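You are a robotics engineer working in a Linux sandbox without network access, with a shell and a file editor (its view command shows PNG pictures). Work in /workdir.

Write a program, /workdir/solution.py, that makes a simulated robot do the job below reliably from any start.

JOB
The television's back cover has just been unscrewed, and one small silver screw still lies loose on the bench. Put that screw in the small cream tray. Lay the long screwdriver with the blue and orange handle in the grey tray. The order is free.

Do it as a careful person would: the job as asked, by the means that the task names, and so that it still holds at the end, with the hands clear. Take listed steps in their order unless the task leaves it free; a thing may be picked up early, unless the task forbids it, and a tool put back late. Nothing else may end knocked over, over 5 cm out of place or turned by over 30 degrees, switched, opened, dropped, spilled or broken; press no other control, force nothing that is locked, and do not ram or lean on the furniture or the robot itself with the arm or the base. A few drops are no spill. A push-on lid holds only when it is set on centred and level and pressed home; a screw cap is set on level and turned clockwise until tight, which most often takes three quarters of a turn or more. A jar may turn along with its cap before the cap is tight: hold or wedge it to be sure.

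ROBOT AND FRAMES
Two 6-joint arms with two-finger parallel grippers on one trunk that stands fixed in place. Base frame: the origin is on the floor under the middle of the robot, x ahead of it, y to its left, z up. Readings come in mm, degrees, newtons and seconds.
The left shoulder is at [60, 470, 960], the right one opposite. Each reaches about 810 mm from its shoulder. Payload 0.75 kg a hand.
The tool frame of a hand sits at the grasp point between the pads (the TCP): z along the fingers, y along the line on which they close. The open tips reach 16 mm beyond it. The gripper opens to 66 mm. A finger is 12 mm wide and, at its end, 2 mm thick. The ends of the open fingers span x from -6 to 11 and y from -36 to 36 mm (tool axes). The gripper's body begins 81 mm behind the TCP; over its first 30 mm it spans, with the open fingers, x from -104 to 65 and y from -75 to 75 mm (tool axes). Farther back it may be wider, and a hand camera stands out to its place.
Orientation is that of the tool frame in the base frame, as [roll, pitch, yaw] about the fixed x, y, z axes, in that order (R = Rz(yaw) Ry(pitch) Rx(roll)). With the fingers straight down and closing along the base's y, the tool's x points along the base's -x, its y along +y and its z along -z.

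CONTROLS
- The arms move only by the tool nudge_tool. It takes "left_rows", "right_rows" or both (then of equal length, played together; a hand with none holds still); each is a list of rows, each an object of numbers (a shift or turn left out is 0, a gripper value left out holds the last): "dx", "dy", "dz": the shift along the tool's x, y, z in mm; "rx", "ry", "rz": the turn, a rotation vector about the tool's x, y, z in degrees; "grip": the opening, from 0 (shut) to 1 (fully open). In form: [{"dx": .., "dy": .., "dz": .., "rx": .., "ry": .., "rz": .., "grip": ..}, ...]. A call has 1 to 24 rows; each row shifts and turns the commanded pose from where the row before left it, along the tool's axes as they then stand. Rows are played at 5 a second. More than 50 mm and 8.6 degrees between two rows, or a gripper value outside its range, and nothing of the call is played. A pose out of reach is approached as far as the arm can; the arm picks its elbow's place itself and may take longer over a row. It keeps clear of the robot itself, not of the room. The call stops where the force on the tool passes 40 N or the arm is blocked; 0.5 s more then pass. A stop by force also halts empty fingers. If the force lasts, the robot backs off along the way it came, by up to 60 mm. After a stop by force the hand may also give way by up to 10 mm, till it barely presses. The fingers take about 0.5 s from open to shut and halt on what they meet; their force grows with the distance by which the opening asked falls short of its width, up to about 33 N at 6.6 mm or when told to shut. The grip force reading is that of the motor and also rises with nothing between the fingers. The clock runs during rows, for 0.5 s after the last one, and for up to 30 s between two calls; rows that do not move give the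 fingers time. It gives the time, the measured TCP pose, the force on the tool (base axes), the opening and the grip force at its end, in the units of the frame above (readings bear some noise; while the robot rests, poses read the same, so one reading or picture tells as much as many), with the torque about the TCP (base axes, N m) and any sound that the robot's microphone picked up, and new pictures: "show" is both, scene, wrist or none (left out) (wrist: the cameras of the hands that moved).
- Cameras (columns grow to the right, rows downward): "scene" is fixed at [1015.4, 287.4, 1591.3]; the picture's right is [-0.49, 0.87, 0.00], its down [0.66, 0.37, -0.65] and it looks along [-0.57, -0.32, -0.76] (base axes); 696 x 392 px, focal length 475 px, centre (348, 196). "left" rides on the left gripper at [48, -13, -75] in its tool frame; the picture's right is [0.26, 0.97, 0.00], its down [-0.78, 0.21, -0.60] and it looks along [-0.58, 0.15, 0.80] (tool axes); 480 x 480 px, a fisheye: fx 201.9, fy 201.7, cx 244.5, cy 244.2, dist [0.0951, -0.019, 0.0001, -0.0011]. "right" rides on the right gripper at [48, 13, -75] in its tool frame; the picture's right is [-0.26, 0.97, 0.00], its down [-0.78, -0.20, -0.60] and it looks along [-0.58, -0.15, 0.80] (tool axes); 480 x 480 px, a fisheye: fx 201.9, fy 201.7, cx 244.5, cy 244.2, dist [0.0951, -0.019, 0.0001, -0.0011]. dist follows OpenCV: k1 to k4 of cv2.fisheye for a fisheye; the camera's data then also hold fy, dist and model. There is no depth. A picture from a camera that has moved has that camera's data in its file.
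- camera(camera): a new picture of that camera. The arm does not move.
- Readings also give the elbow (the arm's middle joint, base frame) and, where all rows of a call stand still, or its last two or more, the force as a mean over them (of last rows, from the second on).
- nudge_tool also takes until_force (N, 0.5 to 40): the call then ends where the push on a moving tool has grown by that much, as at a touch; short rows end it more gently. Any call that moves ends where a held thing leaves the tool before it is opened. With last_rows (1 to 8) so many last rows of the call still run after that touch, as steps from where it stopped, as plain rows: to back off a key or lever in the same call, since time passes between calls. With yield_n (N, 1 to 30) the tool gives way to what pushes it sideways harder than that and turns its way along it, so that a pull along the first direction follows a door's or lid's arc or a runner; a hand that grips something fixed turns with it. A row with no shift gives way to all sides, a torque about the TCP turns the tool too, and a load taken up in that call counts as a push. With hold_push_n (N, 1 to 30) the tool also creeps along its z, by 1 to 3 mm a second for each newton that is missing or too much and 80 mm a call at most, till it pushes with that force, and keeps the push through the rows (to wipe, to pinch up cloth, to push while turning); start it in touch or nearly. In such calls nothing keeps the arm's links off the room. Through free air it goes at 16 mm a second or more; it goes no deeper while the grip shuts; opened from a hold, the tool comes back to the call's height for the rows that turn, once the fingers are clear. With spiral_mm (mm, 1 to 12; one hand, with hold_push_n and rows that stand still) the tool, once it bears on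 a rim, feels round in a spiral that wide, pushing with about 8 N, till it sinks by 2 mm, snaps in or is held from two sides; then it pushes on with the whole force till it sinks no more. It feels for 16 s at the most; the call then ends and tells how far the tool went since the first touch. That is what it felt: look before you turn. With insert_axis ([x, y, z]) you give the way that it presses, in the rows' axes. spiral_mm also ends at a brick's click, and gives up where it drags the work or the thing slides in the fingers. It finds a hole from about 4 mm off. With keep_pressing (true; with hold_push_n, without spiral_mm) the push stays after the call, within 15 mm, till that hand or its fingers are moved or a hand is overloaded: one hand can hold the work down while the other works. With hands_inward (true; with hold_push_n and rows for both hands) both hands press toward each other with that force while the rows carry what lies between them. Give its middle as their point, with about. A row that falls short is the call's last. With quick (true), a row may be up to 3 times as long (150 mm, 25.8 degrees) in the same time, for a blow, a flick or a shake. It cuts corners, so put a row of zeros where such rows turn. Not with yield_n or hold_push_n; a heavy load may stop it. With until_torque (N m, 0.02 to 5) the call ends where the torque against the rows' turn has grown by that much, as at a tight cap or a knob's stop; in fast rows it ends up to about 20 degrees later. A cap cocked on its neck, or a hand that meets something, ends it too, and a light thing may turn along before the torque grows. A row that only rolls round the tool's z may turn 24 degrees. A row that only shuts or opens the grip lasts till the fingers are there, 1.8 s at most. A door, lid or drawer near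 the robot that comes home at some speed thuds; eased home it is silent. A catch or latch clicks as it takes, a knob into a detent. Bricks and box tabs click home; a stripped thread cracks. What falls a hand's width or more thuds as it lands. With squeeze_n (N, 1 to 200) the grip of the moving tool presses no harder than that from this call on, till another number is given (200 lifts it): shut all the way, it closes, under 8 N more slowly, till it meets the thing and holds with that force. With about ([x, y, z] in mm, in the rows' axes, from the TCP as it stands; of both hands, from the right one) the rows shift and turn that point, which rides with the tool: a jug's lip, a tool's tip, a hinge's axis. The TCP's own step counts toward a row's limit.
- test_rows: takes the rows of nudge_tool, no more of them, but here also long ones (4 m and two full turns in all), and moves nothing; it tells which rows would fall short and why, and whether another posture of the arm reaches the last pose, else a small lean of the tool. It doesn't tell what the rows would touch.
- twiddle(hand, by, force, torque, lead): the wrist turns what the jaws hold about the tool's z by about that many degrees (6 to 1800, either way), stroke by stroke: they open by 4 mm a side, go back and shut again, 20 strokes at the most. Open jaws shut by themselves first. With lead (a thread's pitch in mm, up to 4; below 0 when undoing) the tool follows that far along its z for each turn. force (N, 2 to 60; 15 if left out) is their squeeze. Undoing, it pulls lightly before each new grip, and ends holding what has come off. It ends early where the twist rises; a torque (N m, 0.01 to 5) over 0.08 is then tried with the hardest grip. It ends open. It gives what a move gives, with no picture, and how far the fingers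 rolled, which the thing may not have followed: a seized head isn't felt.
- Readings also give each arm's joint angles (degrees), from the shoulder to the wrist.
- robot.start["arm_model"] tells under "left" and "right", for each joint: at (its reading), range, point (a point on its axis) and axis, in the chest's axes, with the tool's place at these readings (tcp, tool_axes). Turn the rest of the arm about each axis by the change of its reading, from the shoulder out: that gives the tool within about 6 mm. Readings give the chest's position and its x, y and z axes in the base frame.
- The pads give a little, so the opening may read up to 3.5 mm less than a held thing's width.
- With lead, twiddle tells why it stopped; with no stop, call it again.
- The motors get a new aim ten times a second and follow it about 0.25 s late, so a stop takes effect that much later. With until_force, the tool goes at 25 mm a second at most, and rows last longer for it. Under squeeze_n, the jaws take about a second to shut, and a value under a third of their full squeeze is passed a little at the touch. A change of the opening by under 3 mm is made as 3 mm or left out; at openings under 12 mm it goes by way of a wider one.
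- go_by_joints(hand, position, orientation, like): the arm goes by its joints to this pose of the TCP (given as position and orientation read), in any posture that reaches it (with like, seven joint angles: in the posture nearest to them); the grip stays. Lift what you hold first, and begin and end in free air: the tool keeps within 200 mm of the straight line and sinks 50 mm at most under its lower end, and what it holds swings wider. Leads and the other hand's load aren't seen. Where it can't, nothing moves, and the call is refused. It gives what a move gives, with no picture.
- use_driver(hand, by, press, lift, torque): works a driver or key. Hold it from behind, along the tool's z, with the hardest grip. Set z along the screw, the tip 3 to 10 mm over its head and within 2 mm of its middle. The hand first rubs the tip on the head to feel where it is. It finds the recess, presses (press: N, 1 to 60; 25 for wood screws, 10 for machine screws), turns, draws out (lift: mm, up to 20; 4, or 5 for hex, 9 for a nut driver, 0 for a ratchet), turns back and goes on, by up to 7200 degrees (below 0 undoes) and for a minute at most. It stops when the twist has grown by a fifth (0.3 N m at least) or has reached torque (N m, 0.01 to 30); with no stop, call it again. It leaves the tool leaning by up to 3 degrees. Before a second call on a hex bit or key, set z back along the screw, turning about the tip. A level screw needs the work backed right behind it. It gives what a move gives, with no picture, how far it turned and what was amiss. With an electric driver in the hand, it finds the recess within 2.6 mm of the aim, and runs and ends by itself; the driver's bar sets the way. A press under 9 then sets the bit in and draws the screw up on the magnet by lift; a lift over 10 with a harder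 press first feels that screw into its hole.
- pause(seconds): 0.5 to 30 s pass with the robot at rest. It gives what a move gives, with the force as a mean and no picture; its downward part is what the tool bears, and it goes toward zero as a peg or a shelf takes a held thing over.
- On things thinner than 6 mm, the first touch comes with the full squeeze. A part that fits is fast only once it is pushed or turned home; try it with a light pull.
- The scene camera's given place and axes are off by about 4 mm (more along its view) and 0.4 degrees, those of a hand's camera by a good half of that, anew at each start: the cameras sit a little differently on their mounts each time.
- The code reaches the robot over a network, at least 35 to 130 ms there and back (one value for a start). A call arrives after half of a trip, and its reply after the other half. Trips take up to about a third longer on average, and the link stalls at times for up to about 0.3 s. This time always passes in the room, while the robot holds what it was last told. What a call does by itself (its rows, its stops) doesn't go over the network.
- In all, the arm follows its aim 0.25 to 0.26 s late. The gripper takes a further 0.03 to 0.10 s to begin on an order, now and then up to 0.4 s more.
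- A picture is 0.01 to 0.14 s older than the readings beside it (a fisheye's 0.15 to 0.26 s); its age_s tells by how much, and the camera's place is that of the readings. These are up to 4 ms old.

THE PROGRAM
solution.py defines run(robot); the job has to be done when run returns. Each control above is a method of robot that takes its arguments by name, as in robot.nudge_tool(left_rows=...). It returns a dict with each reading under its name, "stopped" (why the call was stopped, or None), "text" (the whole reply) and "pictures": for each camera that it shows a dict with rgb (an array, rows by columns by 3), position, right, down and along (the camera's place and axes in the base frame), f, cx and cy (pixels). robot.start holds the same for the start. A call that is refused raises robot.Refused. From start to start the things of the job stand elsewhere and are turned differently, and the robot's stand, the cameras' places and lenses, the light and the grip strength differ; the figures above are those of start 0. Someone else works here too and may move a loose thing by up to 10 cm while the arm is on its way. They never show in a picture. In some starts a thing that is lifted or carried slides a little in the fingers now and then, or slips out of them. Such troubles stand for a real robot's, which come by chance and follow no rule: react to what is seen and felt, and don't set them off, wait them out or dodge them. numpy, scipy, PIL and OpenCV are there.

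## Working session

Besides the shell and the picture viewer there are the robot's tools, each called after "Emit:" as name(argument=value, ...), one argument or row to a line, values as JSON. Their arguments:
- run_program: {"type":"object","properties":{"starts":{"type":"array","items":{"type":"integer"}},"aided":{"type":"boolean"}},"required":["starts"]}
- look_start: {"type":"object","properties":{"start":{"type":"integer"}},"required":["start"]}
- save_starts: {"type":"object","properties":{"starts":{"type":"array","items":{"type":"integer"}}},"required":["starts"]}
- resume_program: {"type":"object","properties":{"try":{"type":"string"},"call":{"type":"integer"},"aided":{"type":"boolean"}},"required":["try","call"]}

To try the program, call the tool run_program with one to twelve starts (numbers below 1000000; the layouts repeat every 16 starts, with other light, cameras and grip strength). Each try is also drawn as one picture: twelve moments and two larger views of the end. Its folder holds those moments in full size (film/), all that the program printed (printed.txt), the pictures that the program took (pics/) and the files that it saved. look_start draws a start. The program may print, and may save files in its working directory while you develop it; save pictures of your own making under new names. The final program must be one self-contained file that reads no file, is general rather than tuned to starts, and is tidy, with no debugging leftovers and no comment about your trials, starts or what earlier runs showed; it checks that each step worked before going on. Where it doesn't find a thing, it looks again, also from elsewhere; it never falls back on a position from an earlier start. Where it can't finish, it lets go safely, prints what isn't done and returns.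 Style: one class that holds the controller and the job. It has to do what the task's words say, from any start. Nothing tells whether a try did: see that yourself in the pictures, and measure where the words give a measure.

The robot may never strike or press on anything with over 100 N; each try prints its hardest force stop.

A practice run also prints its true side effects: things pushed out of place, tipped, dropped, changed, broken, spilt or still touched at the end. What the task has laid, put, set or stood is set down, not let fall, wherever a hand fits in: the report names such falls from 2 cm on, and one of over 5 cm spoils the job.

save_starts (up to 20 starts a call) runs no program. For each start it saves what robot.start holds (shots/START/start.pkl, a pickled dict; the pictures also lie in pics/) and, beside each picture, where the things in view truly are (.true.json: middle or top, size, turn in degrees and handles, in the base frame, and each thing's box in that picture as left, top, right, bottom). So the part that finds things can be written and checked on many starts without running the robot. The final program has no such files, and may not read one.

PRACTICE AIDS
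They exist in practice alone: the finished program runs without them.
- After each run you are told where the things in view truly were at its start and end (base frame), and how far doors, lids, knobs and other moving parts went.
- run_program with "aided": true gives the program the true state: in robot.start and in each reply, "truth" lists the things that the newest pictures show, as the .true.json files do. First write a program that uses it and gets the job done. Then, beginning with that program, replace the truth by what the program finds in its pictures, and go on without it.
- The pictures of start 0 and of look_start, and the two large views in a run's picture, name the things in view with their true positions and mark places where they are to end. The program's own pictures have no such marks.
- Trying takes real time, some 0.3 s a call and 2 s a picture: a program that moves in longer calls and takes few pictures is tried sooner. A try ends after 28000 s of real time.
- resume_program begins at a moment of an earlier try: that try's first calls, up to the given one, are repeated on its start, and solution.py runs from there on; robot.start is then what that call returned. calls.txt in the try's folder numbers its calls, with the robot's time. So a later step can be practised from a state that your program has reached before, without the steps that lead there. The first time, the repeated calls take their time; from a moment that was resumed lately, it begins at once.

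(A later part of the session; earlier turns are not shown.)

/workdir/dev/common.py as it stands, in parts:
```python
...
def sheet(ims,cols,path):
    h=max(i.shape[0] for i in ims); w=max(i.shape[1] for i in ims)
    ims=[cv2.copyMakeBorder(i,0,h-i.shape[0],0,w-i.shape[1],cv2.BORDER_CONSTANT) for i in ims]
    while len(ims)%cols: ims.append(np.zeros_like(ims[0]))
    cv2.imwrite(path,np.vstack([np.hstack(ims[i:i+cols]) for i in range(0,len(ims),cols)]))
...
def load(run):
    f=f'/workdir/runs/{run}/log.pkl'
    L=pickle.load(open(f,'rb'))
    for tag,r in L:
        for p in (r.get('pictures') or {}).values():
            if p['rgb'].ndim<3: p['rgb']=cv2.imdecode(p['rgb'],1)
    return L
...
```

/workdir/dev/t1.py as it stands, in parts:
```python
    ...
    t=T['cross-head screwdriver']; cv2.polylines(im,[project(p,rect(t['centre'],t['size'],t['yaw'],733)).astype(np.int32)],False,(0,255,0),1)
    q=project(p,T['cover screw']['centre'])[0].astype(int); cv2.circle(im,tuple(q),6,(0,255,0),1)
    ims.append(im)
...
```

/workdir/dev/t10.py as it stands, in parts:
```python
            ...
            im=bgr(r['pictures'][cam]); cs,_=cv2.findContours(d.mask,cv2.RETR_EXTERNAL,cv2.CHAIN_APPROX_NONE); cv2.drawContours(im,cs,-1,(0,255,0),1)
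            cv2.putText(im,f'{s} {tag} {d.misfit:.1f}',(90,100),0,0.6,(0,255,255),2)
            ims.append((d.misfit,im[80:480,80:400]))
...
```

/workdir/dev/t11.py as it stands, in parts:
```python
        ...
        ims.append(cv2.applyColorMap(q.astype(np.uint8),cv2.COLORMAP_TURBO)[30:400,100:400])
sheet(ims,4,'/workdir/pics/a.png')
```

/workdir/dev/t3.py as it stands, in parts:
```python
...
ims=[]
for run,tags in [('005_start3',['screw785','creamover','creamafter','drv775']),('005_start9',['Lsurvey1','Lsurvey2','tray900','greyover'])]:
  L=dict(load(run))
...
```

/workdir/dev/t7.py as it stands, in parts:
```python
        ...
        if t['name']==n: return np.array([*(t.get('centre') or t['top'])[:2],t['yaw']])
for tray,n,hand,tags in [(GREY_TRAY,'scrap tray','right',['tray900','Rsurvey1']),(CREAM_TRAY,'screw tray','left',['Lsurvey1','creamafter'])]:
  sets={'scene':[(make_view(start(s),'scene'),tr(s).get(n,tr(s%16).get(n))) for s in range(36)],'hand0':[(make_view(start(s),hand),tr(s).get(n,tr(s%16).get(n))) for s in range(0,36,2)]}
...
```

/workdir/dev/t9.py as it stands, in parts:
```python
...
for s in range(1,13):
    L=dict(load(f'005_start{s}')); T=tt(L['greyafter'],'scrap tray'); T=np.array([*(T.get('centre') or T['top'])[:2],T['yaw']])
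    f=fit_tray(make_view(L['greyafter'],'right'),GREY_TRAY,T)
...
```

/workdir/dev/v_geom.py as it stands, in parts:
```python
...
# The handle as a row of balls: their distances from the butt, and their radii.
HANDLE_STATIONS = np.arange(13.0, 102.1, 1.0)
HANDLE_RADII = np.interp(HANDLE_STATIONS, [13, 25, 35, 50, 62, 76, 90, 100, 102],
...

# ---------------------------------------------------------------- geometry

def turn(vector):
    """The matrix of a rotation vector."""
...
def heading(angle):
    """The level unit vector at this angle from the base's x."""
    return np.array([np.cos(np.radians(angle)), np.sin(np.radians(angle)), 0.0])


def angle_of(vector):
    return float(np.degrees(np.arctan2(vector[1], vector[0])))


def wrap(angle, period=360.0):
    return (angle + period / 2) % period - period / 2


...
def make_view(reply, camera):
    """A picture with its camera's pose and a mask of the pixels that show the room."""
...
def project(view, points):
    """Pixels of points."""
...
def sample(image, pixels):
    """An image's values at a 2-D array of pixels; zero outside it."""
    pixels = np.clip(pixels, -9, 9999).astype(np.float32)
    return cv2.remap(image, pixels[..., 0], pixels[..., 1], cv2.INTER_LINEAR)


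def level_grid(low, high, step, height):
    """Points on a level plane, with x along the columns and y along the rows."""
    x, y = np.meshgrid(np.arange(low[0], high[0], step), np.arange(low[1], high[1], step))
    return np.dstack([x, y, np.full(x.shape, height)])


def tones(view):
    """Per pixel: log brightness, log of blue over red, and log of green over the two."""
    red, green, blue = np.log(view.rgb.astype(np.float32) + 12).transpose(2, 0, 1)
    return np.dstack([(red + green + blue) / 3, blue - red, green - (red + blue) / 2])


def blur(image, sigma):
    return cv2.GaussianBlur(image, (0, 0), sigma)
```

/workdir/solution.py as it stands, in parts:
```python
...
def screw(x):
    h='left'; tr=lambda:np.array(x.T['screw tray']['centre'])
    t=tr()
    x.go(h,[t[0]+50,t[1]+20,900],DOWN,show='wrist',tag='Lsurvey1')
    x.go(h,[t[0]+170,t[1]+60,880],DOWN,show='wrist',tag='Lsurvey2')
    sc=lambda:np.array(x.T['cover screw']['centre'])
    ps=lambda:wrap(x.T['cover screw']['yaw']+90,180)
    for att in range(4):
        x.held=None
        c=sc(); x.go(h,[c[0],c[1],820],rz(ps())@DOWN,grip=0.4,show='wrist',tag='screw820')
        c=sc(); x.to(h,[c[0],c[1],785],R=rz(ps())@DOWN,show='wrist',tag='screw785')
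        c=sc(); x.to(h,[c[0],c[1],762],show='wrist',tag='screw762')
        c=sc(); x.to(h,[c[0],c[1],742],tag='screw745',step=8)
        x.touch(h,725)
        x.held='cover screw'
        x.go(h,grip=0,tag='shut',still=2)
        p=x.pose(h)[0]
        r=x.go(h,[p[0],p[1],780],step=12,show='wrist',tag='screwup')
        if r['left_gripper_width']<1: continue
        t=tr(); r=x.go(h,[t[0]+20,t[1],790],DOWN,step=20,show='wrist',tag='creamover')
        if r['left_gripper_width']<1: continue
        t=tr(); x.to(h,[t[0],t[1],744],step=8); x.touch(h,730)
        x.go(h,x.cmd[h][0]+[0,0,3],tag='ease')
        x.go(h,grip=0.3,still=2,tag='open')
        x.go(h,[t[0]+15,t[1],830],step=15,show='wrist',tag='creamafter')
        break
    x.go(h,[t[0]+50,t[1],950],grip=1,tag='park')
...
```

```bash
cd /workdir/dev; python - <<'E'
s=open('v_geom.py').read()
a=s.index('HANDLE_STATIONS ='); b=s.index('\n\n# ------')
s=s[:a]+'''HANDLE_STATIONS = np.arange(11.0, 100.1, 1.0)
HANDLE_RADII = np.interp(HANDLE_STATIONS, [11, 22, 33, 46, 59, 73, 86, 100],
                         [13.8, 14.6, 15.1, 14.9, 12.9, 11.0, 12.6, 13.9])
'''+s[b:]
open('v_geom.py','w').write(s)
E
cat > t13.py <<'E'
from common import load,sheet,bgr,start
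from v_geom import *
def tt(r,n):
    for t in r['truth']:
        if t['name']==n: return t
ims=[]
for s in [1,3,6,8,9,12]:
    L=dict(load(f'005_start{s}'))
    for tag in ['Lsurvey1','Lsurvey2','screw820','screw785','screw762','creamafter']:
        r=L[tag]; v=make_view(r,'left'); D=tt(r,'cover screw')
        if D is None: ims.append(np.zeros((200,200,3),np.uint8)); continue
        c=np.array(D['centre']); g=level_grid(c[:2]-40,c[:2]+40,0.4,c[2])
        im=np.ascontiguousarray(sample(v.rgb,project(v,g))[:,:,::-1]); cv2.putText(im,f'{s} {tag}',(3,12),0,0.45,(0,0,255),1)
        ims.append(im)
sheet(ims,6,'/workdir/pics/a.png')
E
python t13.py
```

```text
(no output)
```

View /workdir/pics/a.png

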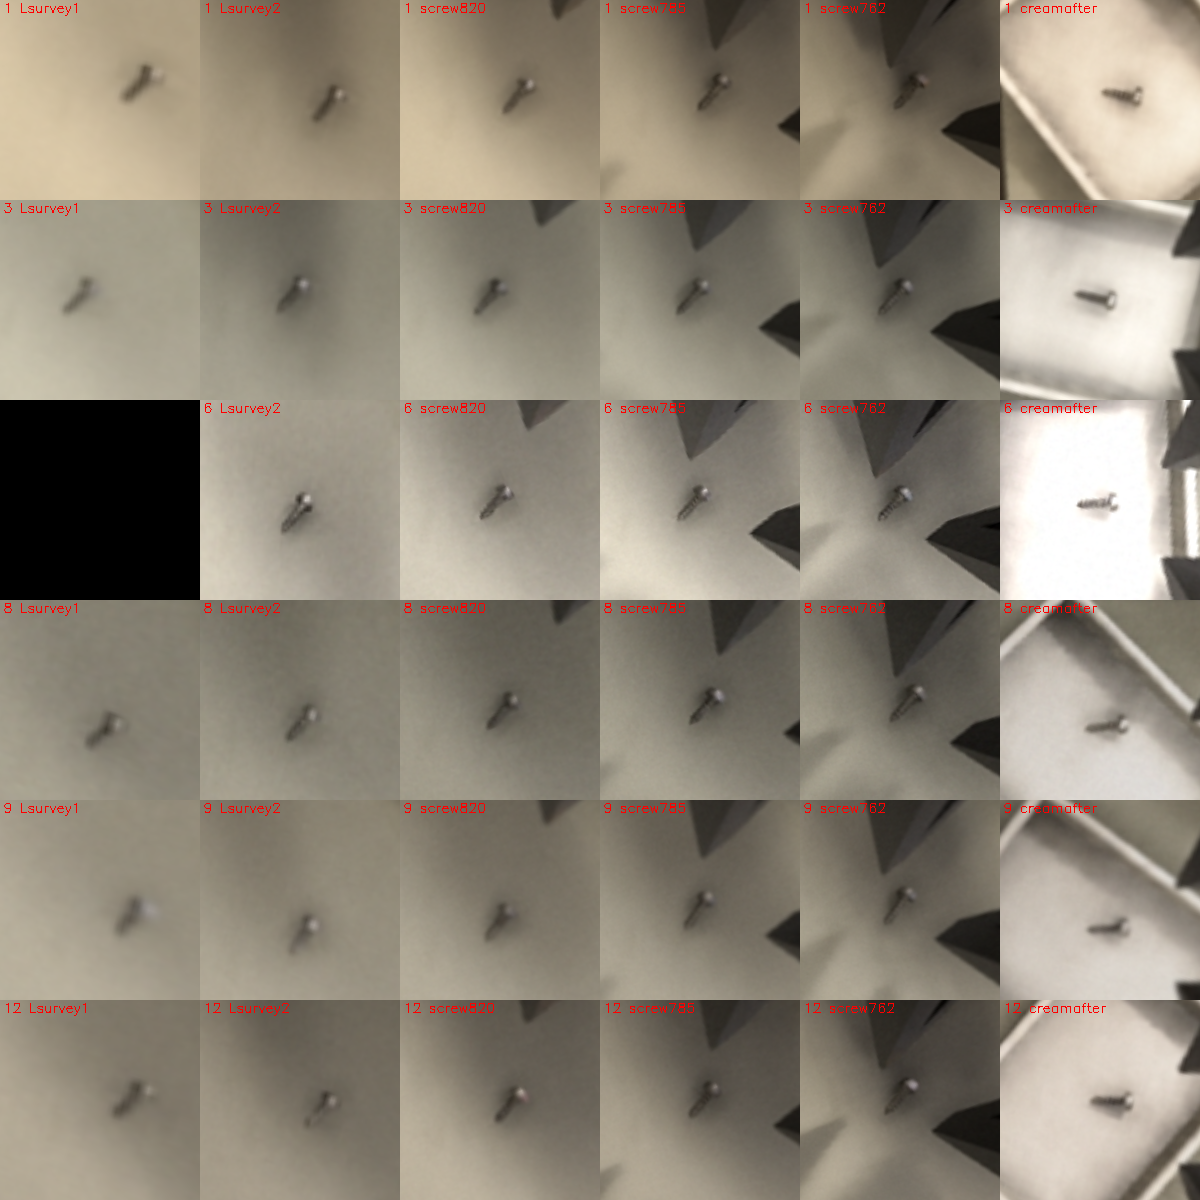

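```bash
cd /workdir/dev; cat > v_screw.py <<'E'
from v_driver import *
#CUT


# ------------------------------------------------------------------- screw

def screw_candidates(view, middle, reach, height=BENCH + 3):
    """Small, long, colourless marks on plain ground within reach of a point, the best first."""
    step = 0.7
    grid = level_grid(np.subtract(middle[:2], reach + 25), np.add(middle[:2], reach + 25),
                      step, height)
    pixels = project(view, grid)
    clear = sample(view.clear, pixels) > 0
    image = sample(tones(view), pixels)
    coded = np.clip(blur(image, 0.8) * 80 + np.float32([-195, 128, 128]), 0, 255).astype(np.uint8)
    ground = cv2.medianBlur(coded, 27).astype(np.float32)
    change = (blur(image, 0.8) * 80 + np.float32([-195, 128, 128]) - ground) / 80
    marks = blur(np.maximum(-change[..., 0], 0.8 * change[..., 0]), 1.2) * clear
    crest = blur(marks, 3.0)
    y, x = np.mgrid[-30:31, -30:31]
    offsets = np.dstack([x, y]) * step
    ring = np.abs(np.linalg.norm(offsets, axis=2) - 18) < 3
    found = []
    for row, column in np.argwhere((crest == ndimage.maximum_filter(crest, 21)) & (crest > 0.05)):
        if np.linalg.norm(grid[row, column, :2] - middle[:2]) > reach:
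            continue
        window = np.s_[row - 30:row + 31, column - 30:column + 31]
        peak = marks[row - 6:row + 7, column - 6:column + 7].max()
        labels, _ = ndimage.label(cv2.morphologyEx((marks[window] > 0.4 * peak).astype(np.uint8),
                                                   cv2.MORPH_CLOSE, np.ones((3, 3), np.uint8)))
        blob = labels == labels[27:34, 27:34].max()
        if blob.sum() < 10 or clear[window][ring].mean() < 0.5:
            continue
        spots = offsets[blob]
        axes = np.linalg.eigh(np.cov(spots.T))[1]
        across, along = (spots @ axes).T
        centre = axes @ [across.mean(), (along.min() + along.max()) / 2]
        found.append(SimpleNamespace(
            position=grid[row, column] + [*centre, 0], yaw=wrap(angle_of(axes[:, 1]), 180),
            length=np.ptp(along) + step, width=blob.sum() * step ** 2 / (np.ptp(along) + step), peak=peak,
            busy=np.percentile(marks[window][ring & clear[window]], 90) / peak,
            colour=np.abs(change[window][blob][:, 1:].mean(axis=0)).sum(),
            dark=-change[window][blob][:, 0].mean() / peak,
            ground=(ground[row, column] - [-195, 128, 128]) / 80 - np.median(tones(view)[view.clear > 0], axis=0),
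            distance=np.linalg.norm(grid[row, column] - view.position),
            clear=cv2.erode(clear[window].astype(np.uint8), np.ones((5, 5), np.uint8))[blob].mean()))
    return found
E
cat > t14.py <<'E'
from common import load,sheet,bgr,start
from v_screw import *
import pickle,time
np.set_printoptions(precision=2,suppress=True,linewidth=200)
def tt(r,n):
    for t in r['truth']:
        if t['name']==n: return t
P={};N=[]
def feat(c): return [c.length,c.width,c.peak,c.busy,c.colour,c.dark,*c.ground,c.distance,c.clear]
for s in range(1,13):
    L=dict(load(f'005_start{s}')); c0=np.array(tt(L['screw820'],'cover screw')['centre'])
    for tag in ['start','Lsurvey1','Lsurvey2','screw820','screw785','screw762','screwup','creamafter']:
        r=L[tag]; v=make_view(r,'left'); D=tt(r,'cover screw'); c=np.array(D['centre']) if D else c0
        t0=time.time(); C=screw_candidates(v,v.tcp,260); hit=False
        for k in C:
            e=k.position-c
            if np.linalg.norm(e[:2])<(45 if tag in('start','Lsurvey1','Lsurvey2') else 12) and tag!='screwup':
                hit=True; a=(D or {'yaw':51})['yaw']+90; P.setdefault(tag,[]).append(feat(k)+[e@heading(a),e@heading(a+90),wrap(k.yaw-a,180)])
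            else:
                g=level_grid(k.position[:2]-25,k.position[:2]+25,0.5,723); N.append((s,tag,k.position-c0,feat(k),sample(v.rgb,project(v,g))[:,:,::-1]))
        if not hit and tag!='screwup': print('miss',s,tag,D is not None,end='; ')
print(time.time()-t0)
print('length,width,peak,busy,colour,dark,*ground,distance,clear')
for k,p in P.items(): p=np.array(p); print(k,len(p)); print(p.min(0)); print(np.median(p,0)); print(p.max(0))
pickle.dump((P,N),open('/tmp/screw.pkl','wb')); print(len(N))
E
python t14.py
```

```text
miss 6 Lsurvey1 False; miss 7 Lsurvey1 True; miss 9 start True; miss 9 creamafter True; 0.4627654552459717
length,width,peak,busy,colour,dark,*ground,distance,clear
start 12
[  7.77   3.03   0.21   0.02   0.     0.57  -0.1   -0.03  -0.01 301.7    0.33  -9.06 -31.36 -54.61]
[ 10.5    4.81   0.37   0.03   0.02   0.67   0.06  -0.02   0.   375.15   1.     4.46   0.52  -8.9 ]
[ 19.29   5.29   0.89   0.06   0.03   0.74   0.19  -0.     0.01 441.3    1.    32.98  17.82  89.14]
Lsurvey1 10
[ 15.77   4.07   0.31   0.02   0.01   0.65  -0.1   -0.02  -0.01 294.2    1.    -7.17  -6.38 -24.17]
[ 17.01   4.95   0.47   0.03   0.02   0.72  -0.03  -0.01  -0.   312.75   1.    -0.14   2.31 -14.25]
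[ 18.2    5.83   0.61   0.04   0.05   0.75   0.07  -0.     0.   325.1    1.    15.95  12.3   -5.49]
Lsurvey2 13
[  6.28   1.33   0.3    0.02   0.     0.63  -0.45  -0.03  -0.01 236.73   0.    -7.78  -4.4  -45.87]
[ 17.2    4.42   0.43   0.03   0.01   0.69  -0.28  -0.02  -0.01 243.56   1.     3.28   3.68 -19.09]
[ 18.19   5.55   0.63   0.05   0.02   0.76  -0.14  -0.01  -0.   272.77   1.    29.2   29.56 -13.91]
screw820 12
[ 16.55   3.6    0.39   0.03   0.     0.62  -0.42  -0.02  -0.02 180.13   1.    -6.46  -7.3  -22.9 ]
[ 16.82   4.5    0.43   0.03   0.01   0.7   -0.31  -0.01  -0.01 182.78   1.    -0.48   0.33 -18.23]
[ 17.62   4.98   0.52   0.04   0.03   0.77  -0.21  -0.    -0.   185.37   1.     5.49   6.22 -12.69]
screw785 12
[ 16.28   4.09   0.38   0.03   0.     0.6   -0.48  -0.02  -0.02 142.75   1.    -4.28  -3.72 -24.24]
[ 17.41   4.74   0.43   0.04   0.01   0.69  -0.38  -0.01  -0.01 144.98   1.    -0.18  -0.51 -15.75]
[ 18.21   5.14   0.52   0.05   0.04   0.73  -0.27   0.01  -0.   148.22   1.     5.05   2.77  -8.99]
screw762 12
[ 16.03   3.16   0.34   0.05   0.01   0.43  -0.65  -0.01  -0.02 121.21   0.95  -3.46  -4.49 -25.06]
[ 17.56   5.15   0.43   0.07   0.01   0.63  -0.5    0.    -0.02 123.71   1.    -0.96  -1.29 -12.44]
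[ 19.07   6.19   0.53   0.1    0.04   0.72  -0.33   0.01  -0.01 125.87   1.     3.86   2.29  -5.01]
creamafter 11
[ 15.4    4.28   0.49   0.02   0.02   0.63   0.1   -0.03  -0.04 182.3    0.95  -1.33  -9.92 -30.47]
[ 16.18   4.68   0.62   0.03   0.04   0.71   0.59   0.05  -0.01 183.46   1.     1.64  -1.11   7.08]
[ 17.22   5.42   0.78   0.07   0.07   0.77   0.96   0.1   -0.   268.76   1.    10.21   6.44  35.9 ]
4622
```

```bash
cd /workdir/dev; cat > t15.py <<'E'
from common import sheet
import pickle,numpy as np,cv2
np.set_printoptions(precision=2,suppress=True,linewidth=200)
P,N=pickle.load(open('/tmp/screw.pkl','rb'))
ims=[]
for s,tag,p,f,im in N:
    L,W,peak,busy,col,dark,g0,g1,g2,dist,cl=f
    if 11<L<23 and 2.5<W<7.5 and peak>0.15 and busy<0.2 and col<0.12 and dark>0.3 and cl>0.8 and g0>-1.0:
        im=np.ascontiguousarray(im); cv2.putText(im,f'{len(ims)}',(2,10),0,0.4,(0,0,255)); print(len(ims),s,tag,p[:2].round(),np.array(f)); ims.append(im)
sheet(ims,12,'/workdir/pics/a.png')
E
python t15.py
```

```text
0 1 Lsurvey1 [-104. -161.] [ 20.32   4.53   0.54   0.14   0.06   0.66  -0.7   -0.05   0.01 282.58   1.  ]
1 1 Lsurvey1 [-167. -159.] [ 17.5    4.45   0.33   0.19   0.05   0.69  -0.9   -0.05  -0.04 272.79   1.  ]
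2 1 Lsurvey1 [-192. -150.] [ 22.01   3.56   0.71   0.1    0.05   0.67  -0.85   0.02  -0.04 267.69   1.  ]
3 1 Lsurvey1 [-112.  -35.] [ 15.46   4.53   0.71   0.18   0.04   0.62   0.     0.01  -0.01 258.47   1.  ]
4 1 screw820 [-107. -132.] [ 19.46   4.68   0.28   0.08   0.02   0.66  -0.76  -0.06  -0.04 242.82   1.  ]
5 1 creamafter [-195. -148.] [ 11.74   4.84   0.72   0.18   0.06   0.66  -0.34  -0.03  -0.02 208.29   1.  ]
6 1 creamafter [-173. -121.] [ 16.62   5.22   0.79   0.19   0.04   0.66   0.19  -0.01  -0.01 203.15   1.  ]
7 1 creamafter [-281.  130.] [ 17.77   3.47   0.48   0.09   0.     0.68  -0.78   0.13  -0.04 284.74   0.8 ]
8 2 Lsurvey2 [-117. -172.] [ 18.89   4.59   0.74   0.14   0.04   0.74  -0.8    0.04  -0.04 276.79   0.89]
9 2 screw820 [ -97. -153.] [ 14.14   3.67   0.29   0.1    0.03   0.73  -0.37  -0.04  -0.01 252.12   1.  ]
10 2 screw820 [130. -52.] [ 19.02   5.54   0.19   0.16   0.01   0.68  -0.39  -0.05   0.01 257.89   0.9 ]
11 2 screw762 [ -45. -234.] [ 15.77   5.56   0.65   0.06   0.02   0.73  -0.9   -0.    -0.02 278.73   0.92]
12 2 screwup [-27. -86.] [ 17.32   3.     0.19   0.14   0.02   0.8   -0.73  -0.01  -0.02 164.04   0.91]
13 3 Lsurvey1 [-211. -156.] [ 21.57   4.61   0.62   0.12   0.02   0.72  -0.91   0.08  -0.05 286.26   1.  ]
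14 3 screw820 [-110. -147.] [ 13.6    4.18   0.28   0.11   0.02   0.72  -0.45  -0.05  -0.01 254.56   1.  ]
15 4 start [-165. -161.] [ 17.33   5.48   0.67   0.16   0.04   0.67  -0.91  -0.06   0.03 333.34   1.  ]
16 4 Lsurvey2 [-110. -144.] [ 16.53   6.73   0.17   0.13   0.02   0.53  -0.5   -0.04   0.   286.94   0.95]
17 4 screw820 [-109. -139.] [ 13.65   3.59   0.33   0.12   0.02   0.73  -0.4   -0.04  -0.01 244.56   1.  ]
18 4 screw785 [-119. -145.] [ 21.83   4.38   1.15   0.15   0.01   0.6   -0.55  -0.01  -0.08 223.23   1.  ]
19 4 creamafter [-192. -146.] [ 11.03   2.53   0.43   0.15   0.05   0.7   -0.54  -0.07   0.01 209.25   1.  ]
20 5 start [  71. -311.] [ 16.07   3.81   0.84   0.19   0.02   0.76  -0.79   0.14  -0.07 407.37   0.86]
21 5 start [-104. -210.] [ 11.4    3.87   0.34   0.16   0.02   0.7   -0.85  -0.03  -0.04 335.82   1.  ]
22 5 Lsurvey1 [ -93. -150.] [ 14.22   5.07   0.34   0.19   0.03   0.71  -0.58  -0.05   0.01 313.37   1.  ]
23 5 Lsurvey1 [-152. -146.] [ 20.18   4.37   0.29   0.13   0.01   0.75  -0.86  -0.08  -0.04 299.94   1.  ]
24 5 Lsurvey1 [-151. -146.] [ 19.52   3.97   0.34   0.14   0.02   0.69  -0.74  -0.05  -0.01 299.51   1.  ]
25 5 screw820 [ -90. -151.] [ 13.11   4.15   0.28   0.1    0.01   0.72  -0.38  -0.05  -0.01 249.19   1.  ]
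26 5 screwup [-100. -149.] [ 11.95   5.58   1.03   0.16   0.01   0.68  -0.45  -0.03  -0.07 214.3    1.  ]
27 5 creamafter [-191. -146.] [ 14.83   3.83   0.29   0.13   0.02   0.69  -0.58  -0.06  -0.02 231.21   1.  ]
28 6 start [-155. -181.] [ 14.75   3.49   0.59   0.18   0.02   0.68  -0.94  -0.04  -0.03 316.57   1.  ]
29 6 start [-169. -145.] [ 17.26   3.77   0.49   0.2    0.09   0.68  -0.88  -0.04   0.   310.51   1.  ]
30 6 start [-113.  136.] [ 11.     5.52   0.72   0.18   0.05   0.71   0.03   0.04  -0.02 379.58   1.  ]
31 6 screw820 [-105. -138.] [ 14.82   3.47   0.26   0.15   0.02   0.77  -0.36  -0.05  -0.01 244.04   1.  ]
32 6 screw785 [ -51. -124.] [ 19.55   2.56   0.15   0.15   0.01   0.76  -0.76  -0.01  -0.   196.99   0.93]
33 6 screw785 [113. -49.] [ 21.26   6.5    0.16   0.2    0.01   0.72  -0.38  -0.04   0.01 218.68   0.9 ]
34 6 screw762 [-105. -131.] [ 12.51   4.94   0.8    0.18   0.04   0.71  -0.23  -0.04  -0.05 198.4    0.83]
35 7 start [-118. -293.] [ 11.98   4.17   0.32   0.2    0.05   0.71  -0.89  -0.04  -0.02 408.3    1.  ]
36 7 screw820 [ -99. -167.] [ 13.57   3.83   0.45   0.07   0.04   0.75  -0.39  -0.04  -0.   261.78   1.  ]
37 7 screwup [-112. -169.] [ 19.25   4.1    1.05   0.17   0.02   0.61  -0.66  -0.02  -0.07 228.17   1.  ]
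38 7 creamafter [ -88. -166.] [ 11.58   4.36   0.48   0.1    0.05   0.65  -0.42  -0.06   0.01 300.65   1.  ]
39 8 start [ -64. -307.] [ 18.18   3.67   0.65   0.12   0.02   0.69  -0.9    0.18  -0.08 355.36   1.  ]
40 8 Lsurvey1 [-151. -312.] [ 21.03   4.24   0.34   0.18   0.03   0.53  -0.86  -0.16  -0.04 337.52   1.  ]
41 8 screw820 [-105. -137.] [ 13.58   3.68   0.29   0.13   0.02   0.72  -0.39  -0.05  -0.01 244.25   1.  ]
42 8 screw785 [-120. -144.] [ 22.41   4.48   0.92   0.15   0.01   0.63  -0.61  -0.03  -0.06 221.7    0.98]
43 8 screw762 [-111.  -62.] [ 13.11   2.92   0.35   0.1    0.02   0.79  -0.19  -0.02   0.   156.9    0.85]
44 9 start [-284. -186.] [ 11.99   5.52   0.23   0.14   0.05   0.66  -0.87   0.07  -0.03 409.19   1.  ]
45 9 Lsurvey1 [-171. -292.] [ 19.69   4.35   0.34   0.15   0.02   0.72  -0.77  -0.19  -0.04 329.99   1.  ]
46 9 Lsurvey1 [-121. -160.] [ 11.23   3.8    0.23   0.2    0.12   0.66  -0.71  -0.07   0.01 269.97   1.  ]
47 9 screw820 [ -76. -187.] [ 12.28   4.15   0.21   0.18   0.02   0.66  -0.99  -0.02  -0.01 272.18   1.  ]
48 9 screw820 [-117. -118.] [ 14.24   4.51   0.23   0.13   0.02   0.72  -0.34  -0.04  -0.01 233.31   1.  ]
49 9 creamafter [-169.  -65.] [ 14.43   4.18   0.61   0.04   0.02   0.7    0.73   0.06  -0.01 184.1    1.  ]
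50 10 start [ -80. -324.] [ 14.63   4.12   0.75   0.11   0.03   0.69  -0.98   0.18  -0.09 369.09   0.99]
51 10 Lsurvey1 [-159. -327.] [ 17.51   3.72   0.44   0.19   0.06   0.64  -0.95  -0.17  -0.04 348.95   1.  ]
52 10 Lsurvey2 [-123. -166.] [ 12.58   3.19   0.54   0.1    0.03   0.75  -0.89   0.07  -0.04 272.34   0.88]
53 10 screw820 [-111. -139.] [ 15.73   4.24   0.28   0.13   0.02   0.69  -0.43  -0.05  -0.   246.61   1.  ]
54 10 screwup [-124. -144.] [ 15.51   3.98   0.95   0.14   0.02   0.65  -0.55  -0.04  -0.07 214.25   0.94]
55 11 Lsurvey1 [-181. -155.] [ 20.04   4.18   0.61   0.13   0.     0.68  -0.95   0.05  -0.03 272.32   1.  ]
56 11 Lsurvey1 [-240. -113.] [ 22.54   3.52   0.33   0.18   0.01   0.69  -0.94   0.07  -0.03 272.59   1.  ]
57 11 screw820 [-111. -144.] [ 15.45   5.58   0.23   0.09   0.01   0.68  -0.46  -0.05  -0.02 250.47   1.  ]
58 11 creamafter [-237. -110.] [ 15.68   4.41   0.5    0.18   0.     0.68  -0.75   0.06  -0.03 187.18   1.  ]
59 12 start [-117. -143.] [ 21.79   4.03   0.41   0.18   0.08   0.64  -0.6   -0.05   0.02 402.05   1.  ]
60 12 Lsurvey1 [-243. -191.] [ 19.75   4.62   0.33   0.17   0.02   0.67  -0.76   0.09  -0.04 286.2    1.  ]
61 12 Lsurvey2 [-129. -141.] [ 22.62   3.77   0.62   0.16   0.02   0.69  -0.77   0.06  -0.04 264.71   1.  ]
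62 12 Lsurvey2 [-101. -136.] [ 20.03   5.11   0.34   0.12   0.01   0.59  -0.56  -0.03   0.01 257.96   1.  ]
63 12 screw820 [-102. -132.] [ 22.04   3.8    0.18   0.15   0.02   0.68  -0.49  -0.04  -0.   233.98   1.  ]
64 12 screw785 [-39.  32.] [ 17.1    5.9    0.18   0.12   0.01   0.7    0.12  -0.    -0.01 139.23   1.  ]
```

View /workdir/pics/a.png

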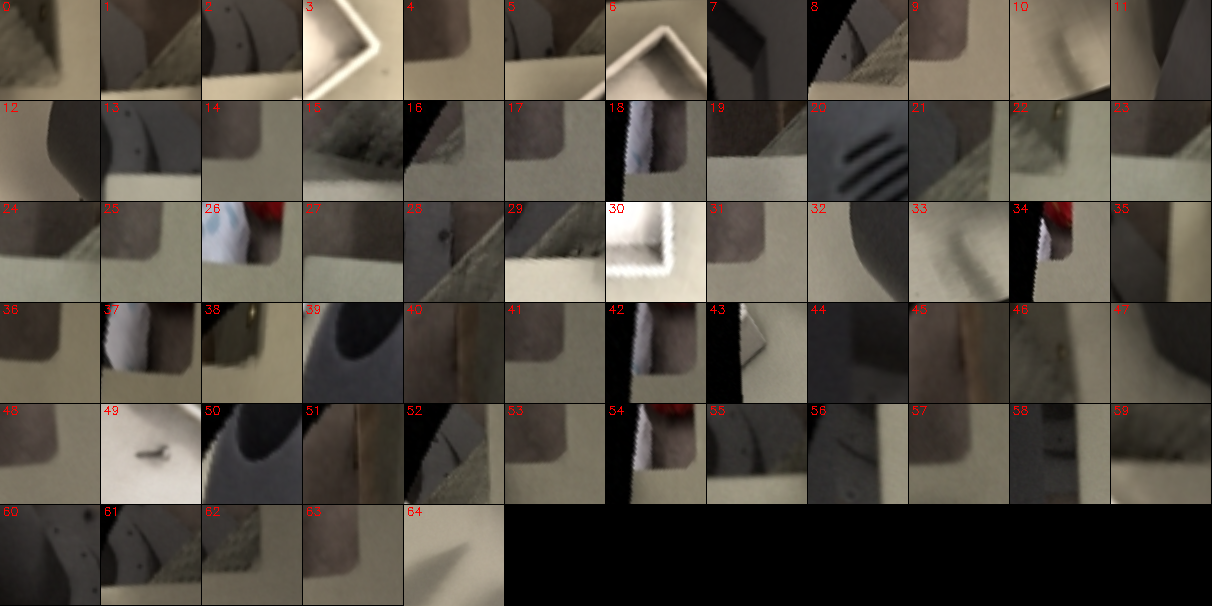

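```bash
cd /workdir/dev; cat > v_screw.py <<'E'
from v_driver import *
#CUT


# ------------------------------------------------------------------- screw

def screw_candidates(view, middle, reach, height=BENCH + 3):
    """Small, long, colourless marks on plain ground within reach of a point, the best first."""
    step = 0.7
    grid = level_grid(np.subtract(middle[:2], reach + 25), np.add(middle[:2], reach + 25),
                      step, height)
    pixels = project(view, grid)
    clear = sample(view.clear, pixels) > 0
    image = blur(sample(tones(view), pixels), 0.8)
    coded = image * 80 + np.float32([-195, 128, 128])
    change = (coded - cv2.medianBlur(coded.clip(0, 255).astype(np.uint8), 27)) / 80
    marks = blur(np.maximum(-change[..., 0], 0.8 * change[..., 0]), 1.2) * clear
    crest = blur(marks, 3.0)
    usual = np.median(tones(view)[view.clear > 0], axis=0)
    offsets = np.dstack(np.mgrid[-30:31, -30:31][::-1]) * step
    found = []
    for row, column in np.argwhere((crest == ndimage.maximum_filter(crest, 21)) & (crest > 0.06)):
        if np.linalg.norm(grid[row, column, :2] - middle[:2]) > reach:
            continue
        window = np.s_[row - 30:row + 31, column - 30:column + 31]
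        peak = marks[row - 6:row + 7, column - 6:column + 7].max()
        labels, _ = ndimage.label(ndimage.binary_closing(marks[window] > 0.4 * peak))
        blob = (labels == labels[27:34, 27:34].max()) & (labels > 0)
        gap = ndimage.distance_transform_edt(~blob) * step
        ring = (gap > 3.5) & (gap < 7)
        if blob.sum() < 10 or not clear[window][gap < 1].all() or clear[window][ring].mean() < 0.6:
            continue
        ring &= clear[window]
        axes = np.linalg.eigh(np.cov(offsets[blob].T))[1]
        across, along = (offsets[blob] @ axes).T
        length = np.ptp(along) + step
        plane, ground = np.c_[offsets[ring], np.ones(ring.sum())], image[window][ring]
        uneven = ground[:, 0] - plane @ np.linalg.lstsq(plane, ground[:, 0], rcond=None)[0]
        centre = axes @ [across.mean(), (along.min() + along.max()) / 2]
        found.append(SimpleNamespace(
            position=grid[row, column] + [*centre, 0], yaw=wrap(angle_of(axes[:, 1]), 180),
            length=length, width=blob.sum() * step ** 2 / length, peak=peak,
            busy=uneven.std() / peak,
            colour=np.abs(change[window][blob][:, 1:].mean(axis=0)).sum(),
            dark=-change[window][blob][:, 0].mean() / peak,
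            ground=ground.mean(axis=0) - usual,
            distance=np.linalg.norm(grid[row, column] - view.position), clear=1))
    return found
E
sed -i 's/else 12) and/else 16) and/' t14.py; python t14.py;  sed -i 's/busy<0.2/busy<0.3/' t15.py; python t15.py
```

```text
miss 6 Lsurvey1 False; miss 7 Lsurvey1 True; miss 9 start True; miss 11 creamafter True; 0.1789412498474121
length,width,peak,busy,colour,dark,*ground,distance,clear
start 11
[  9.13   3.56   0.21   0.05   0.     0.6   -0.03  -0.02  -0.   301.7    1.    -9.06 -31.46 -21.06]
[ 14.16   4.88   0.36   0.07   0.01   0.66   0.08  -0.01   0.01 374.83   1.     4.37   0.45  -8.17]
[ 19.29   5.22   0.52   0.11   0.03   0.71   0.21   0.     0.01 441.3    1.    16.58  17.82  89.14]
Lsurvey1 10
[ 15.77   4.07   0.31   0.02   0.01   0.65  -0.04  -0.01   0.   294.2    1.    -7.17  -6.38 -24.17]
[ 17.01   4.95   0.47   0.06   0.02   0.72   0.03  -0.     0.   312.75   1.    -0.14   2.31 -14.25]
[ 18.2    5.83   0.61   0.08   0.05   0.75   0.14   0.01   0.01 325.1    1.    15.95  12.3   -5.49]
Lsurvey2 12
[  9.78   2.7    0.3    0.04   0.     0.63  -0.37  -0.02  -0.   236.73   1.    -7.79  -4.39 -31.19]
[ 17.21   4.4    0.41   0.07   0.01   0.7   -0.23  -0.01  -0.   243.37   1.     0.8    2.57 -19.55]
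[ 18.19   5.58   0.56   0.09   0.02   0.76  -0.09   0.     0.   272.77   1.    19.53  10.32 -13.95]
screw820 12
[ 16.54   3.6    0.39   0.05   0.     0.62  -0.31  -0.01  -0.   180.13   1.    -6.46  -7.3  -22.9 ]
[ 16.83   4.52   0.43   0.06   0.01   0.7   -0.21  -0.01  -0.   182.78   1.    -0.48   0.34 -18.23]
[ 17.62   5.01   0.52   0.08   0.03   0.77  -0.17   0.01   0.   185.37   1.     5.49   6.22 -12.69]
screw785 12
[ 16.28   4.09   0.38   0.05   0.     0.6   -0.34  -0.01  -0.01 142.75   1.    -4.28  -3.72 -23.84]
[ 17.41   4.77   0.43   0.08   0.01   0.7   -0.25   0.    -0.   144.98   1.    -0.18  -0.51 -16.39]
[ 18.21   5.12   0.52   0.09   0.04   0.73  -0.21   0.01  -0.   148.22   1.     5.05   2.74  -8.81]
screw762 12
[ 16.03   3.16   0.34   0.06   0.01   0.43  -0.42  -0.    -0.01 121.21   1.    -3.46  -4.49 -25.06]
[ 17.48   5.1    0.43   0.13   0.02   0.65  -0.32   0.01  -0.01 123.71   1.    -1.14  -1.3  -13.2 ]
[ 19.07   6.19   0.53   0.17   0.04   0.72  -0.29   0.02  -0.   125.87   1.     3.86   2.29  -5.01]
creamafter 11
[ 14.43   4.18   0.49   0.02   0.02   0.67   0.25   0.05  -0.03 182.3    1.    -1.33 -11.84 -30.47]
[ 16.13   4.68   0.62   0.05   0.04   0.71   0.7    0.07  -0.01 183.46   1.     1.63  -1.11   7.76]
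[ 16.81   5.36   0.78   0.13   0.07   0.77   1.04   0.12  -0.   196.8    1.     9.01   6.45  35.9 ]
3348
0 1 start [ 114. -215.] [ 12.68   3.83   0.45   0.28   0.02   0.74  -0.98   0.15  -0.07 402.78   1.  ]
1 1 start [ 120. -174.] [ 11.59   3.68   0.45   0.29   0.03   0.75  -0.89   0.14  -0.06 394.18   1.  ]
2 1 start [ 201. -105.] [ 13.5    4.68   0.27   0.24   0.02   0.64  -0.7    0.1   -0.05 421.71   1.  ]
3 1 Lsurvey1 [-112.  -35.] [ 15.46   4.53   0.71   0.23   0.04   0.62   0.21   0.07  -0.01 258.47   1.  ]
4 1 creamafter [-195. -148.] [ 11.74   4.84   0.72   0.25   0.06   0.66  -0.09  -0.03   0.01 208.29   1.  ]
5 2 start [-170. -171.] [ 17.78   5.1    0.81   0.26   0.12   0.7   -0.46  -0.04   0.01 336.75   1.  ]
6 2 start [ 150. -161.] [ 17.85   3.13   0.52   0.25   0.03   0.7   -0.63   0.15  -0.06 439.28   1.  ]
7 2 screw762 [ -45. -234.] [ 15.77   5.56   0.65   0.11   0.02   0.73  -0.91   0.    -0.01 278.73   1.  ]
8 3 start [  35. -199.] [ 11.04   3.95   0.37   0.28   0.02   0.73  -0.6    0.15  -0.05 387.71   1.  ]
9 3 start [ 102. -154.] [ 15.41   5.06   0.18   0.28   0.02   0.66  -0.53   0.14  -0.05 418.52   1.  ]
10 3 start [ 134. -135.] [ 20.65   5.32   0.21   0.25   0.01   0.64  -0.5    0.13  -0.05 433.75   1.  ]
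11 3 creamafter [-236.  -86.] [ 16.11   3.74   0.62   0.28   0.02   0.65  -0.31   0.03  -0.02 186.75   1.  ]
12 4 start [  75. -212.] [ 20.4    3.22   0.65   0.18   0.05   0.66  -0.36   0.17  -0.05 371.77   1.  ]
13 4 start [-106. -174.] [ 15.6    2.89   0.4    0.28   0.02   0.71  -0.25  -0.04   0.02 326.43   1.  ]
14 4 start [-165. -161.] [ 17.33   5.48   0.67   0.14   0.04   0.67  -0.66  -0.04   0.03 333.34   1.  ]
15 4 start [ 170. -158.] [ 15.66   3.25   0.53   0.19   0.     0.66  -0.36   0.18  -0.07 423.17   1.  ]
16 4 start [ 128. -142.] [ 21.29   3.68   0.38   0.28   0.02   0.71  -0.42   0.14  -0.05 400.32   1.  ]
17 4 start [ 152. -127.] [ 21.88   3.09   0.32   0.27   0.02   0.74  -0.41   0.13  -0.05 417.45   1.  ]
18 4 start [ 153. -127.] [ 21.8    2.76   0.36   0.21   0.01   0.7   -0.4    0.13  -0.04 409.67   1.  ]
19 4 screw785 [-119. -145.] [ 21.83   4.38   1.15   0.15   0.01   0.6   -0.52   0.02  -0.05 223.23   1.  ]
20 4 creamafter [-124.   -9.] [ 11.18   6.4    0.68   0.24   0.04   0.65   0.32   0.03   0.01 207.11   1.  ]
21 5 start [  28. -246.] [ 11.15   3.56   0.77   0.23   0.03   0.71  -0.99   0.14  -0.05 362.19   1.  ]
22 5 start [-104. -210.] [ 11.4    3.87   0.34   0.29   0.02   0.7   -0.76   0.    -0.02 335.82   1.  ]
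23 5 screwup [-100. -149.] [ 11.95   5.58   1.03   0.17   0.01   0.68  -0.46   0.02  -0.05 214.3    1.  ]
24 6 start [-115. -201.] [ 11.37   3.15   0.46   0.2    0.03   0.65  -0.86  -0.05   0.01 323.12   1.  ]
25 6 start [-155. -181.] [ 14.75   3.49   0.59   0.22   0.02   0.68  -0.99  -0.01  -0.02 316.57   1.  ]
26 6 start [-107. -156.] [ 11.32   4.24   0.47   0.2    0.03   0.6   -0.64  -0.03   0.01 310.68   1.  ]
27 6 start [-113.  136.] [ 11.     5.52   0.72   0.16   0.05   0.71   0.17   0.06  -0.01 379.58   1.  ]
28 6 Lsurvey1 [-118.  131.] [ 11.27   6.35   0.56   0.23   0.02   0.69  -0.02   0.07  -0.02 257.82   1.  ]
29 6 screwup [-115. -135.] [ 12.41   4.46   0.97   0.19   0.01   0.67  -0.37   0.02  -0.05 208.15   1.  ]
30 6 creamafter [-138.  134.] [ 13.3    2.98   0.34   0.25   0.03   0.66   0.16   0.07  -0.02 195.32   1.  ]
31 7 start [  27. -269.] [ 20.46   3.93   0.61   0.23   0.02   0.77  -0.75   0.16  -0.06 406.72   1.  ]
32 7 start [-134. -249.] [ 17.33   4.18   0.71   0.27   0.03   0.67  -0.96   0.02  -0.02 394.25   1.  ]
33 7 start [  79. -195.] [ 14.44   3.63   0.5    0.22   0.03   0.71  -0.58   0.16  -0.06 404.36   1.  ]
34 7 Lsurvey1 [69. 39.] [ 12.01   3.06   0.21   0.11   0.02   0.7   -0.09   0.    -0.   311.35   1.  ]
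35 7 Lsurvey2 [276.  77.] [ 19.17   4.96   0.3    0.21   0.05   0.69  -0.1   -0.01   0.   356.52   1.  ]
36 7 screw762 [ -97. -157.] [ 13.38   5.38   1.     0.3    0.03   0.65  -0.46   0.01  -0.03 216.52   1.  ]
37 7 screwup [-112. -169.] [ 19.25   4.1    1.05   0.17   0.02   0.61  -0.61   0.04  -0.05 228.17   1.  ]
38 8 start [  17. -266.] [ 22.82   3.97   1.06   0.16   0.03   0.76  -0.68   0.16  -0.06 337.79   1.  ]
39 8 start [  56. -194.] [ 21.14   2.57   0.8    0.2    0.02   0.67  -0.79   0.14  -0.05 321.37   1.  ]
40 8 start [  21. -188.] [ 11.63   3.37   0.58   0.28   0.02   0.73  -0.79   0.09  -0.04 310.83   1.  ]
41 8 start [  74. -183.] [ 22.26   2.99   0.62   0.24   0.01   0.68  -0.83   0.11  -0.04 324.46   1.  ]
42 8 start [  30. -183.] [ 11.11   2.91   0.65   0.27   0.01   0.68  -0.79   0.1   -0.03 311.44   1.  ]
43 8 start [  77. -174.] [ 11.2    3.41   0.57   0.2    0.03   0.73  -0.79   0.1   -0.04 321.01   1.  ]
44 8 start [ 204. -158.] [ 11.66   3.32   0.6    0.3    0.04   0.72  -0.58   0.17  -0.07 379.73   1.  ]
45 8 start [ 229. -139.] [ 19.18   2.58   0.63   0.25   0.03   0.68  -0.54   0.18  -0.06 396.39   1.  ]
46 8 start [273. -30.] [ 17.63   2.89   0.19   0.27   0.01   0.71  -0.46   0.04  -0.05 428.8    1.  ]
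47 8 Lsurvey1 [-151. -312.] [ 21.03   4.19   0.34   0.18   0.03   0.54  -0.8   -0.15  -0.03 337.52   1.  ]
48 8 Lsurvey1 [-118.  -54.] [ 17.55   3.85   0.69   0.21   0.03   0.61   0.27   0.05  -0.02 255.65   1.  ]
49 9 start [-251. -255.] [ 14.44   6.41   0.18   0.29   0.01   0.55  -0.64   0.08  -0.01 407.16   1.  ]
50 9 Lsurvey1 [-171. -292.] [ 19.69   4.35   0.34   0.15   0.02   0.72  -0.71  -0.16  -0.03 329.99   1.  ]
51 9 Lsurvey1 [-256. -173.] [ 14.18   6.29   0.16   0.16   0.     0.61  -0.77   0.05  -0.04 282.48   1.  ]
52 9 Lsurvey1 [-117.  -43.] [ 21.99   4.68   0.51   0.24   0.03   0.64   0.34   0.06  -0.02 257.83   1.  ]
53 10 start [  14. -202.] [ 14.06   3.35   0.78   0.24   0.05   0.69  -0.92   0.1   -0.04 312.75   1.  ]
54 10 start [  76. -194.] [ 22.76   3.4    0.86   0.16   0.02   0.7   -0.88   0.14  -0.05 326.95   1.  ]
55 10 start [  48. -183.] [ 15.09   3.05   0.5    0.3    0.03   0.7   -0.87   0.1   -0.04 312.49   1.  ]
56 10 start [  88. -158.] [ 11.02   3.24   0.48   0.26   0.02   0.72  -0.74   0.12  -0.05 321.44   1.  ]
57 10 Lsurvey1 [-159. -327.] [ 17.51   3.72   0.44   0.15   0.06   0.64  -0.87  -0.14  -0.03 348.95   1.  ]
58 10 Lsurvey1 [-144.  -32.] [ 13.07   6.18   0.62   0.25   0.04   0.63   0.27   0.05  -0.02 257.51   1.  ]
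59 10 screwup [-124. -142.] [ 11.32   4.93   0.95   0.11   0.02   0.67  -0.68  -0.04  -0.03 214.25   1.  ]
60 11 start [ 110. -283.] [ 18.54   4.47   0.59   0.15   0.02   0.74  -0.77   0.16  -0.06 386.7    1.  ]
61 11 start [  75. -276.] [ 11.17   3.9    0.75   0.1    0.03   0.72  -0.87   0.16  -0.06 374.16   1.  ]
62 11 start [ -33. -266.] [ 11.54   4.16   0.54   0.15   0.02   0.74  -0.82   0.15  -0.06 362.07   1.  ]
63 11 start [ -25. -256.] [ 11.28   3.69   0.52   0.23   0.03   0.72  -0.88   0.14  -0.06 355.27   1.  ]
64 11 start [  -8. -250.] [ 15.3    3.78   0.56   0.26   0.01   0.73  -0.88   0.15  -0.06 352.68   1.  ]
65 11 Lsurvey1 [-119.   -9.] [ 16.67   5.08   0.66   0.18   0.02   0.68   0.19   0.05  -0.02 255.04   1.  ]
66 11 creamafter [-150. -188.] [ 16.36   4.31   0.39   0.25   0.08   0.64  -0.74  -0.13   0.01 218.12   1.  ]
67 12 start [  26. -188.] [ 13.78   3.88   0.24   0.25   0.01   0.68  -0.57   0.1   -0.03 417.36   1.  ]
68 12 start [ 157. -155.] [ 18.84   4.76   0.23   0.26   0.01   0.63  -0.61   0.18  -0.06 464.06   1.  ]
69 12 start [-117. -143.] [ 21.79   4.03   0.41   0.29   0.08   0.64  -0.38  -0.04   0.03 402.05   1.  ]
70 12 start [-113.  -77.] [ 14.84   5.88   0.46   0.24   0.02   0.69   0.57   0.04  -0.01 408.55   1.  ]
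71 12 Lsurvey2 [-129. -141.] [ 22.62   3.77   0.62   0.21   0.02   0.69  -0.66   0.05  -0.02 264.71   1.  ]
```

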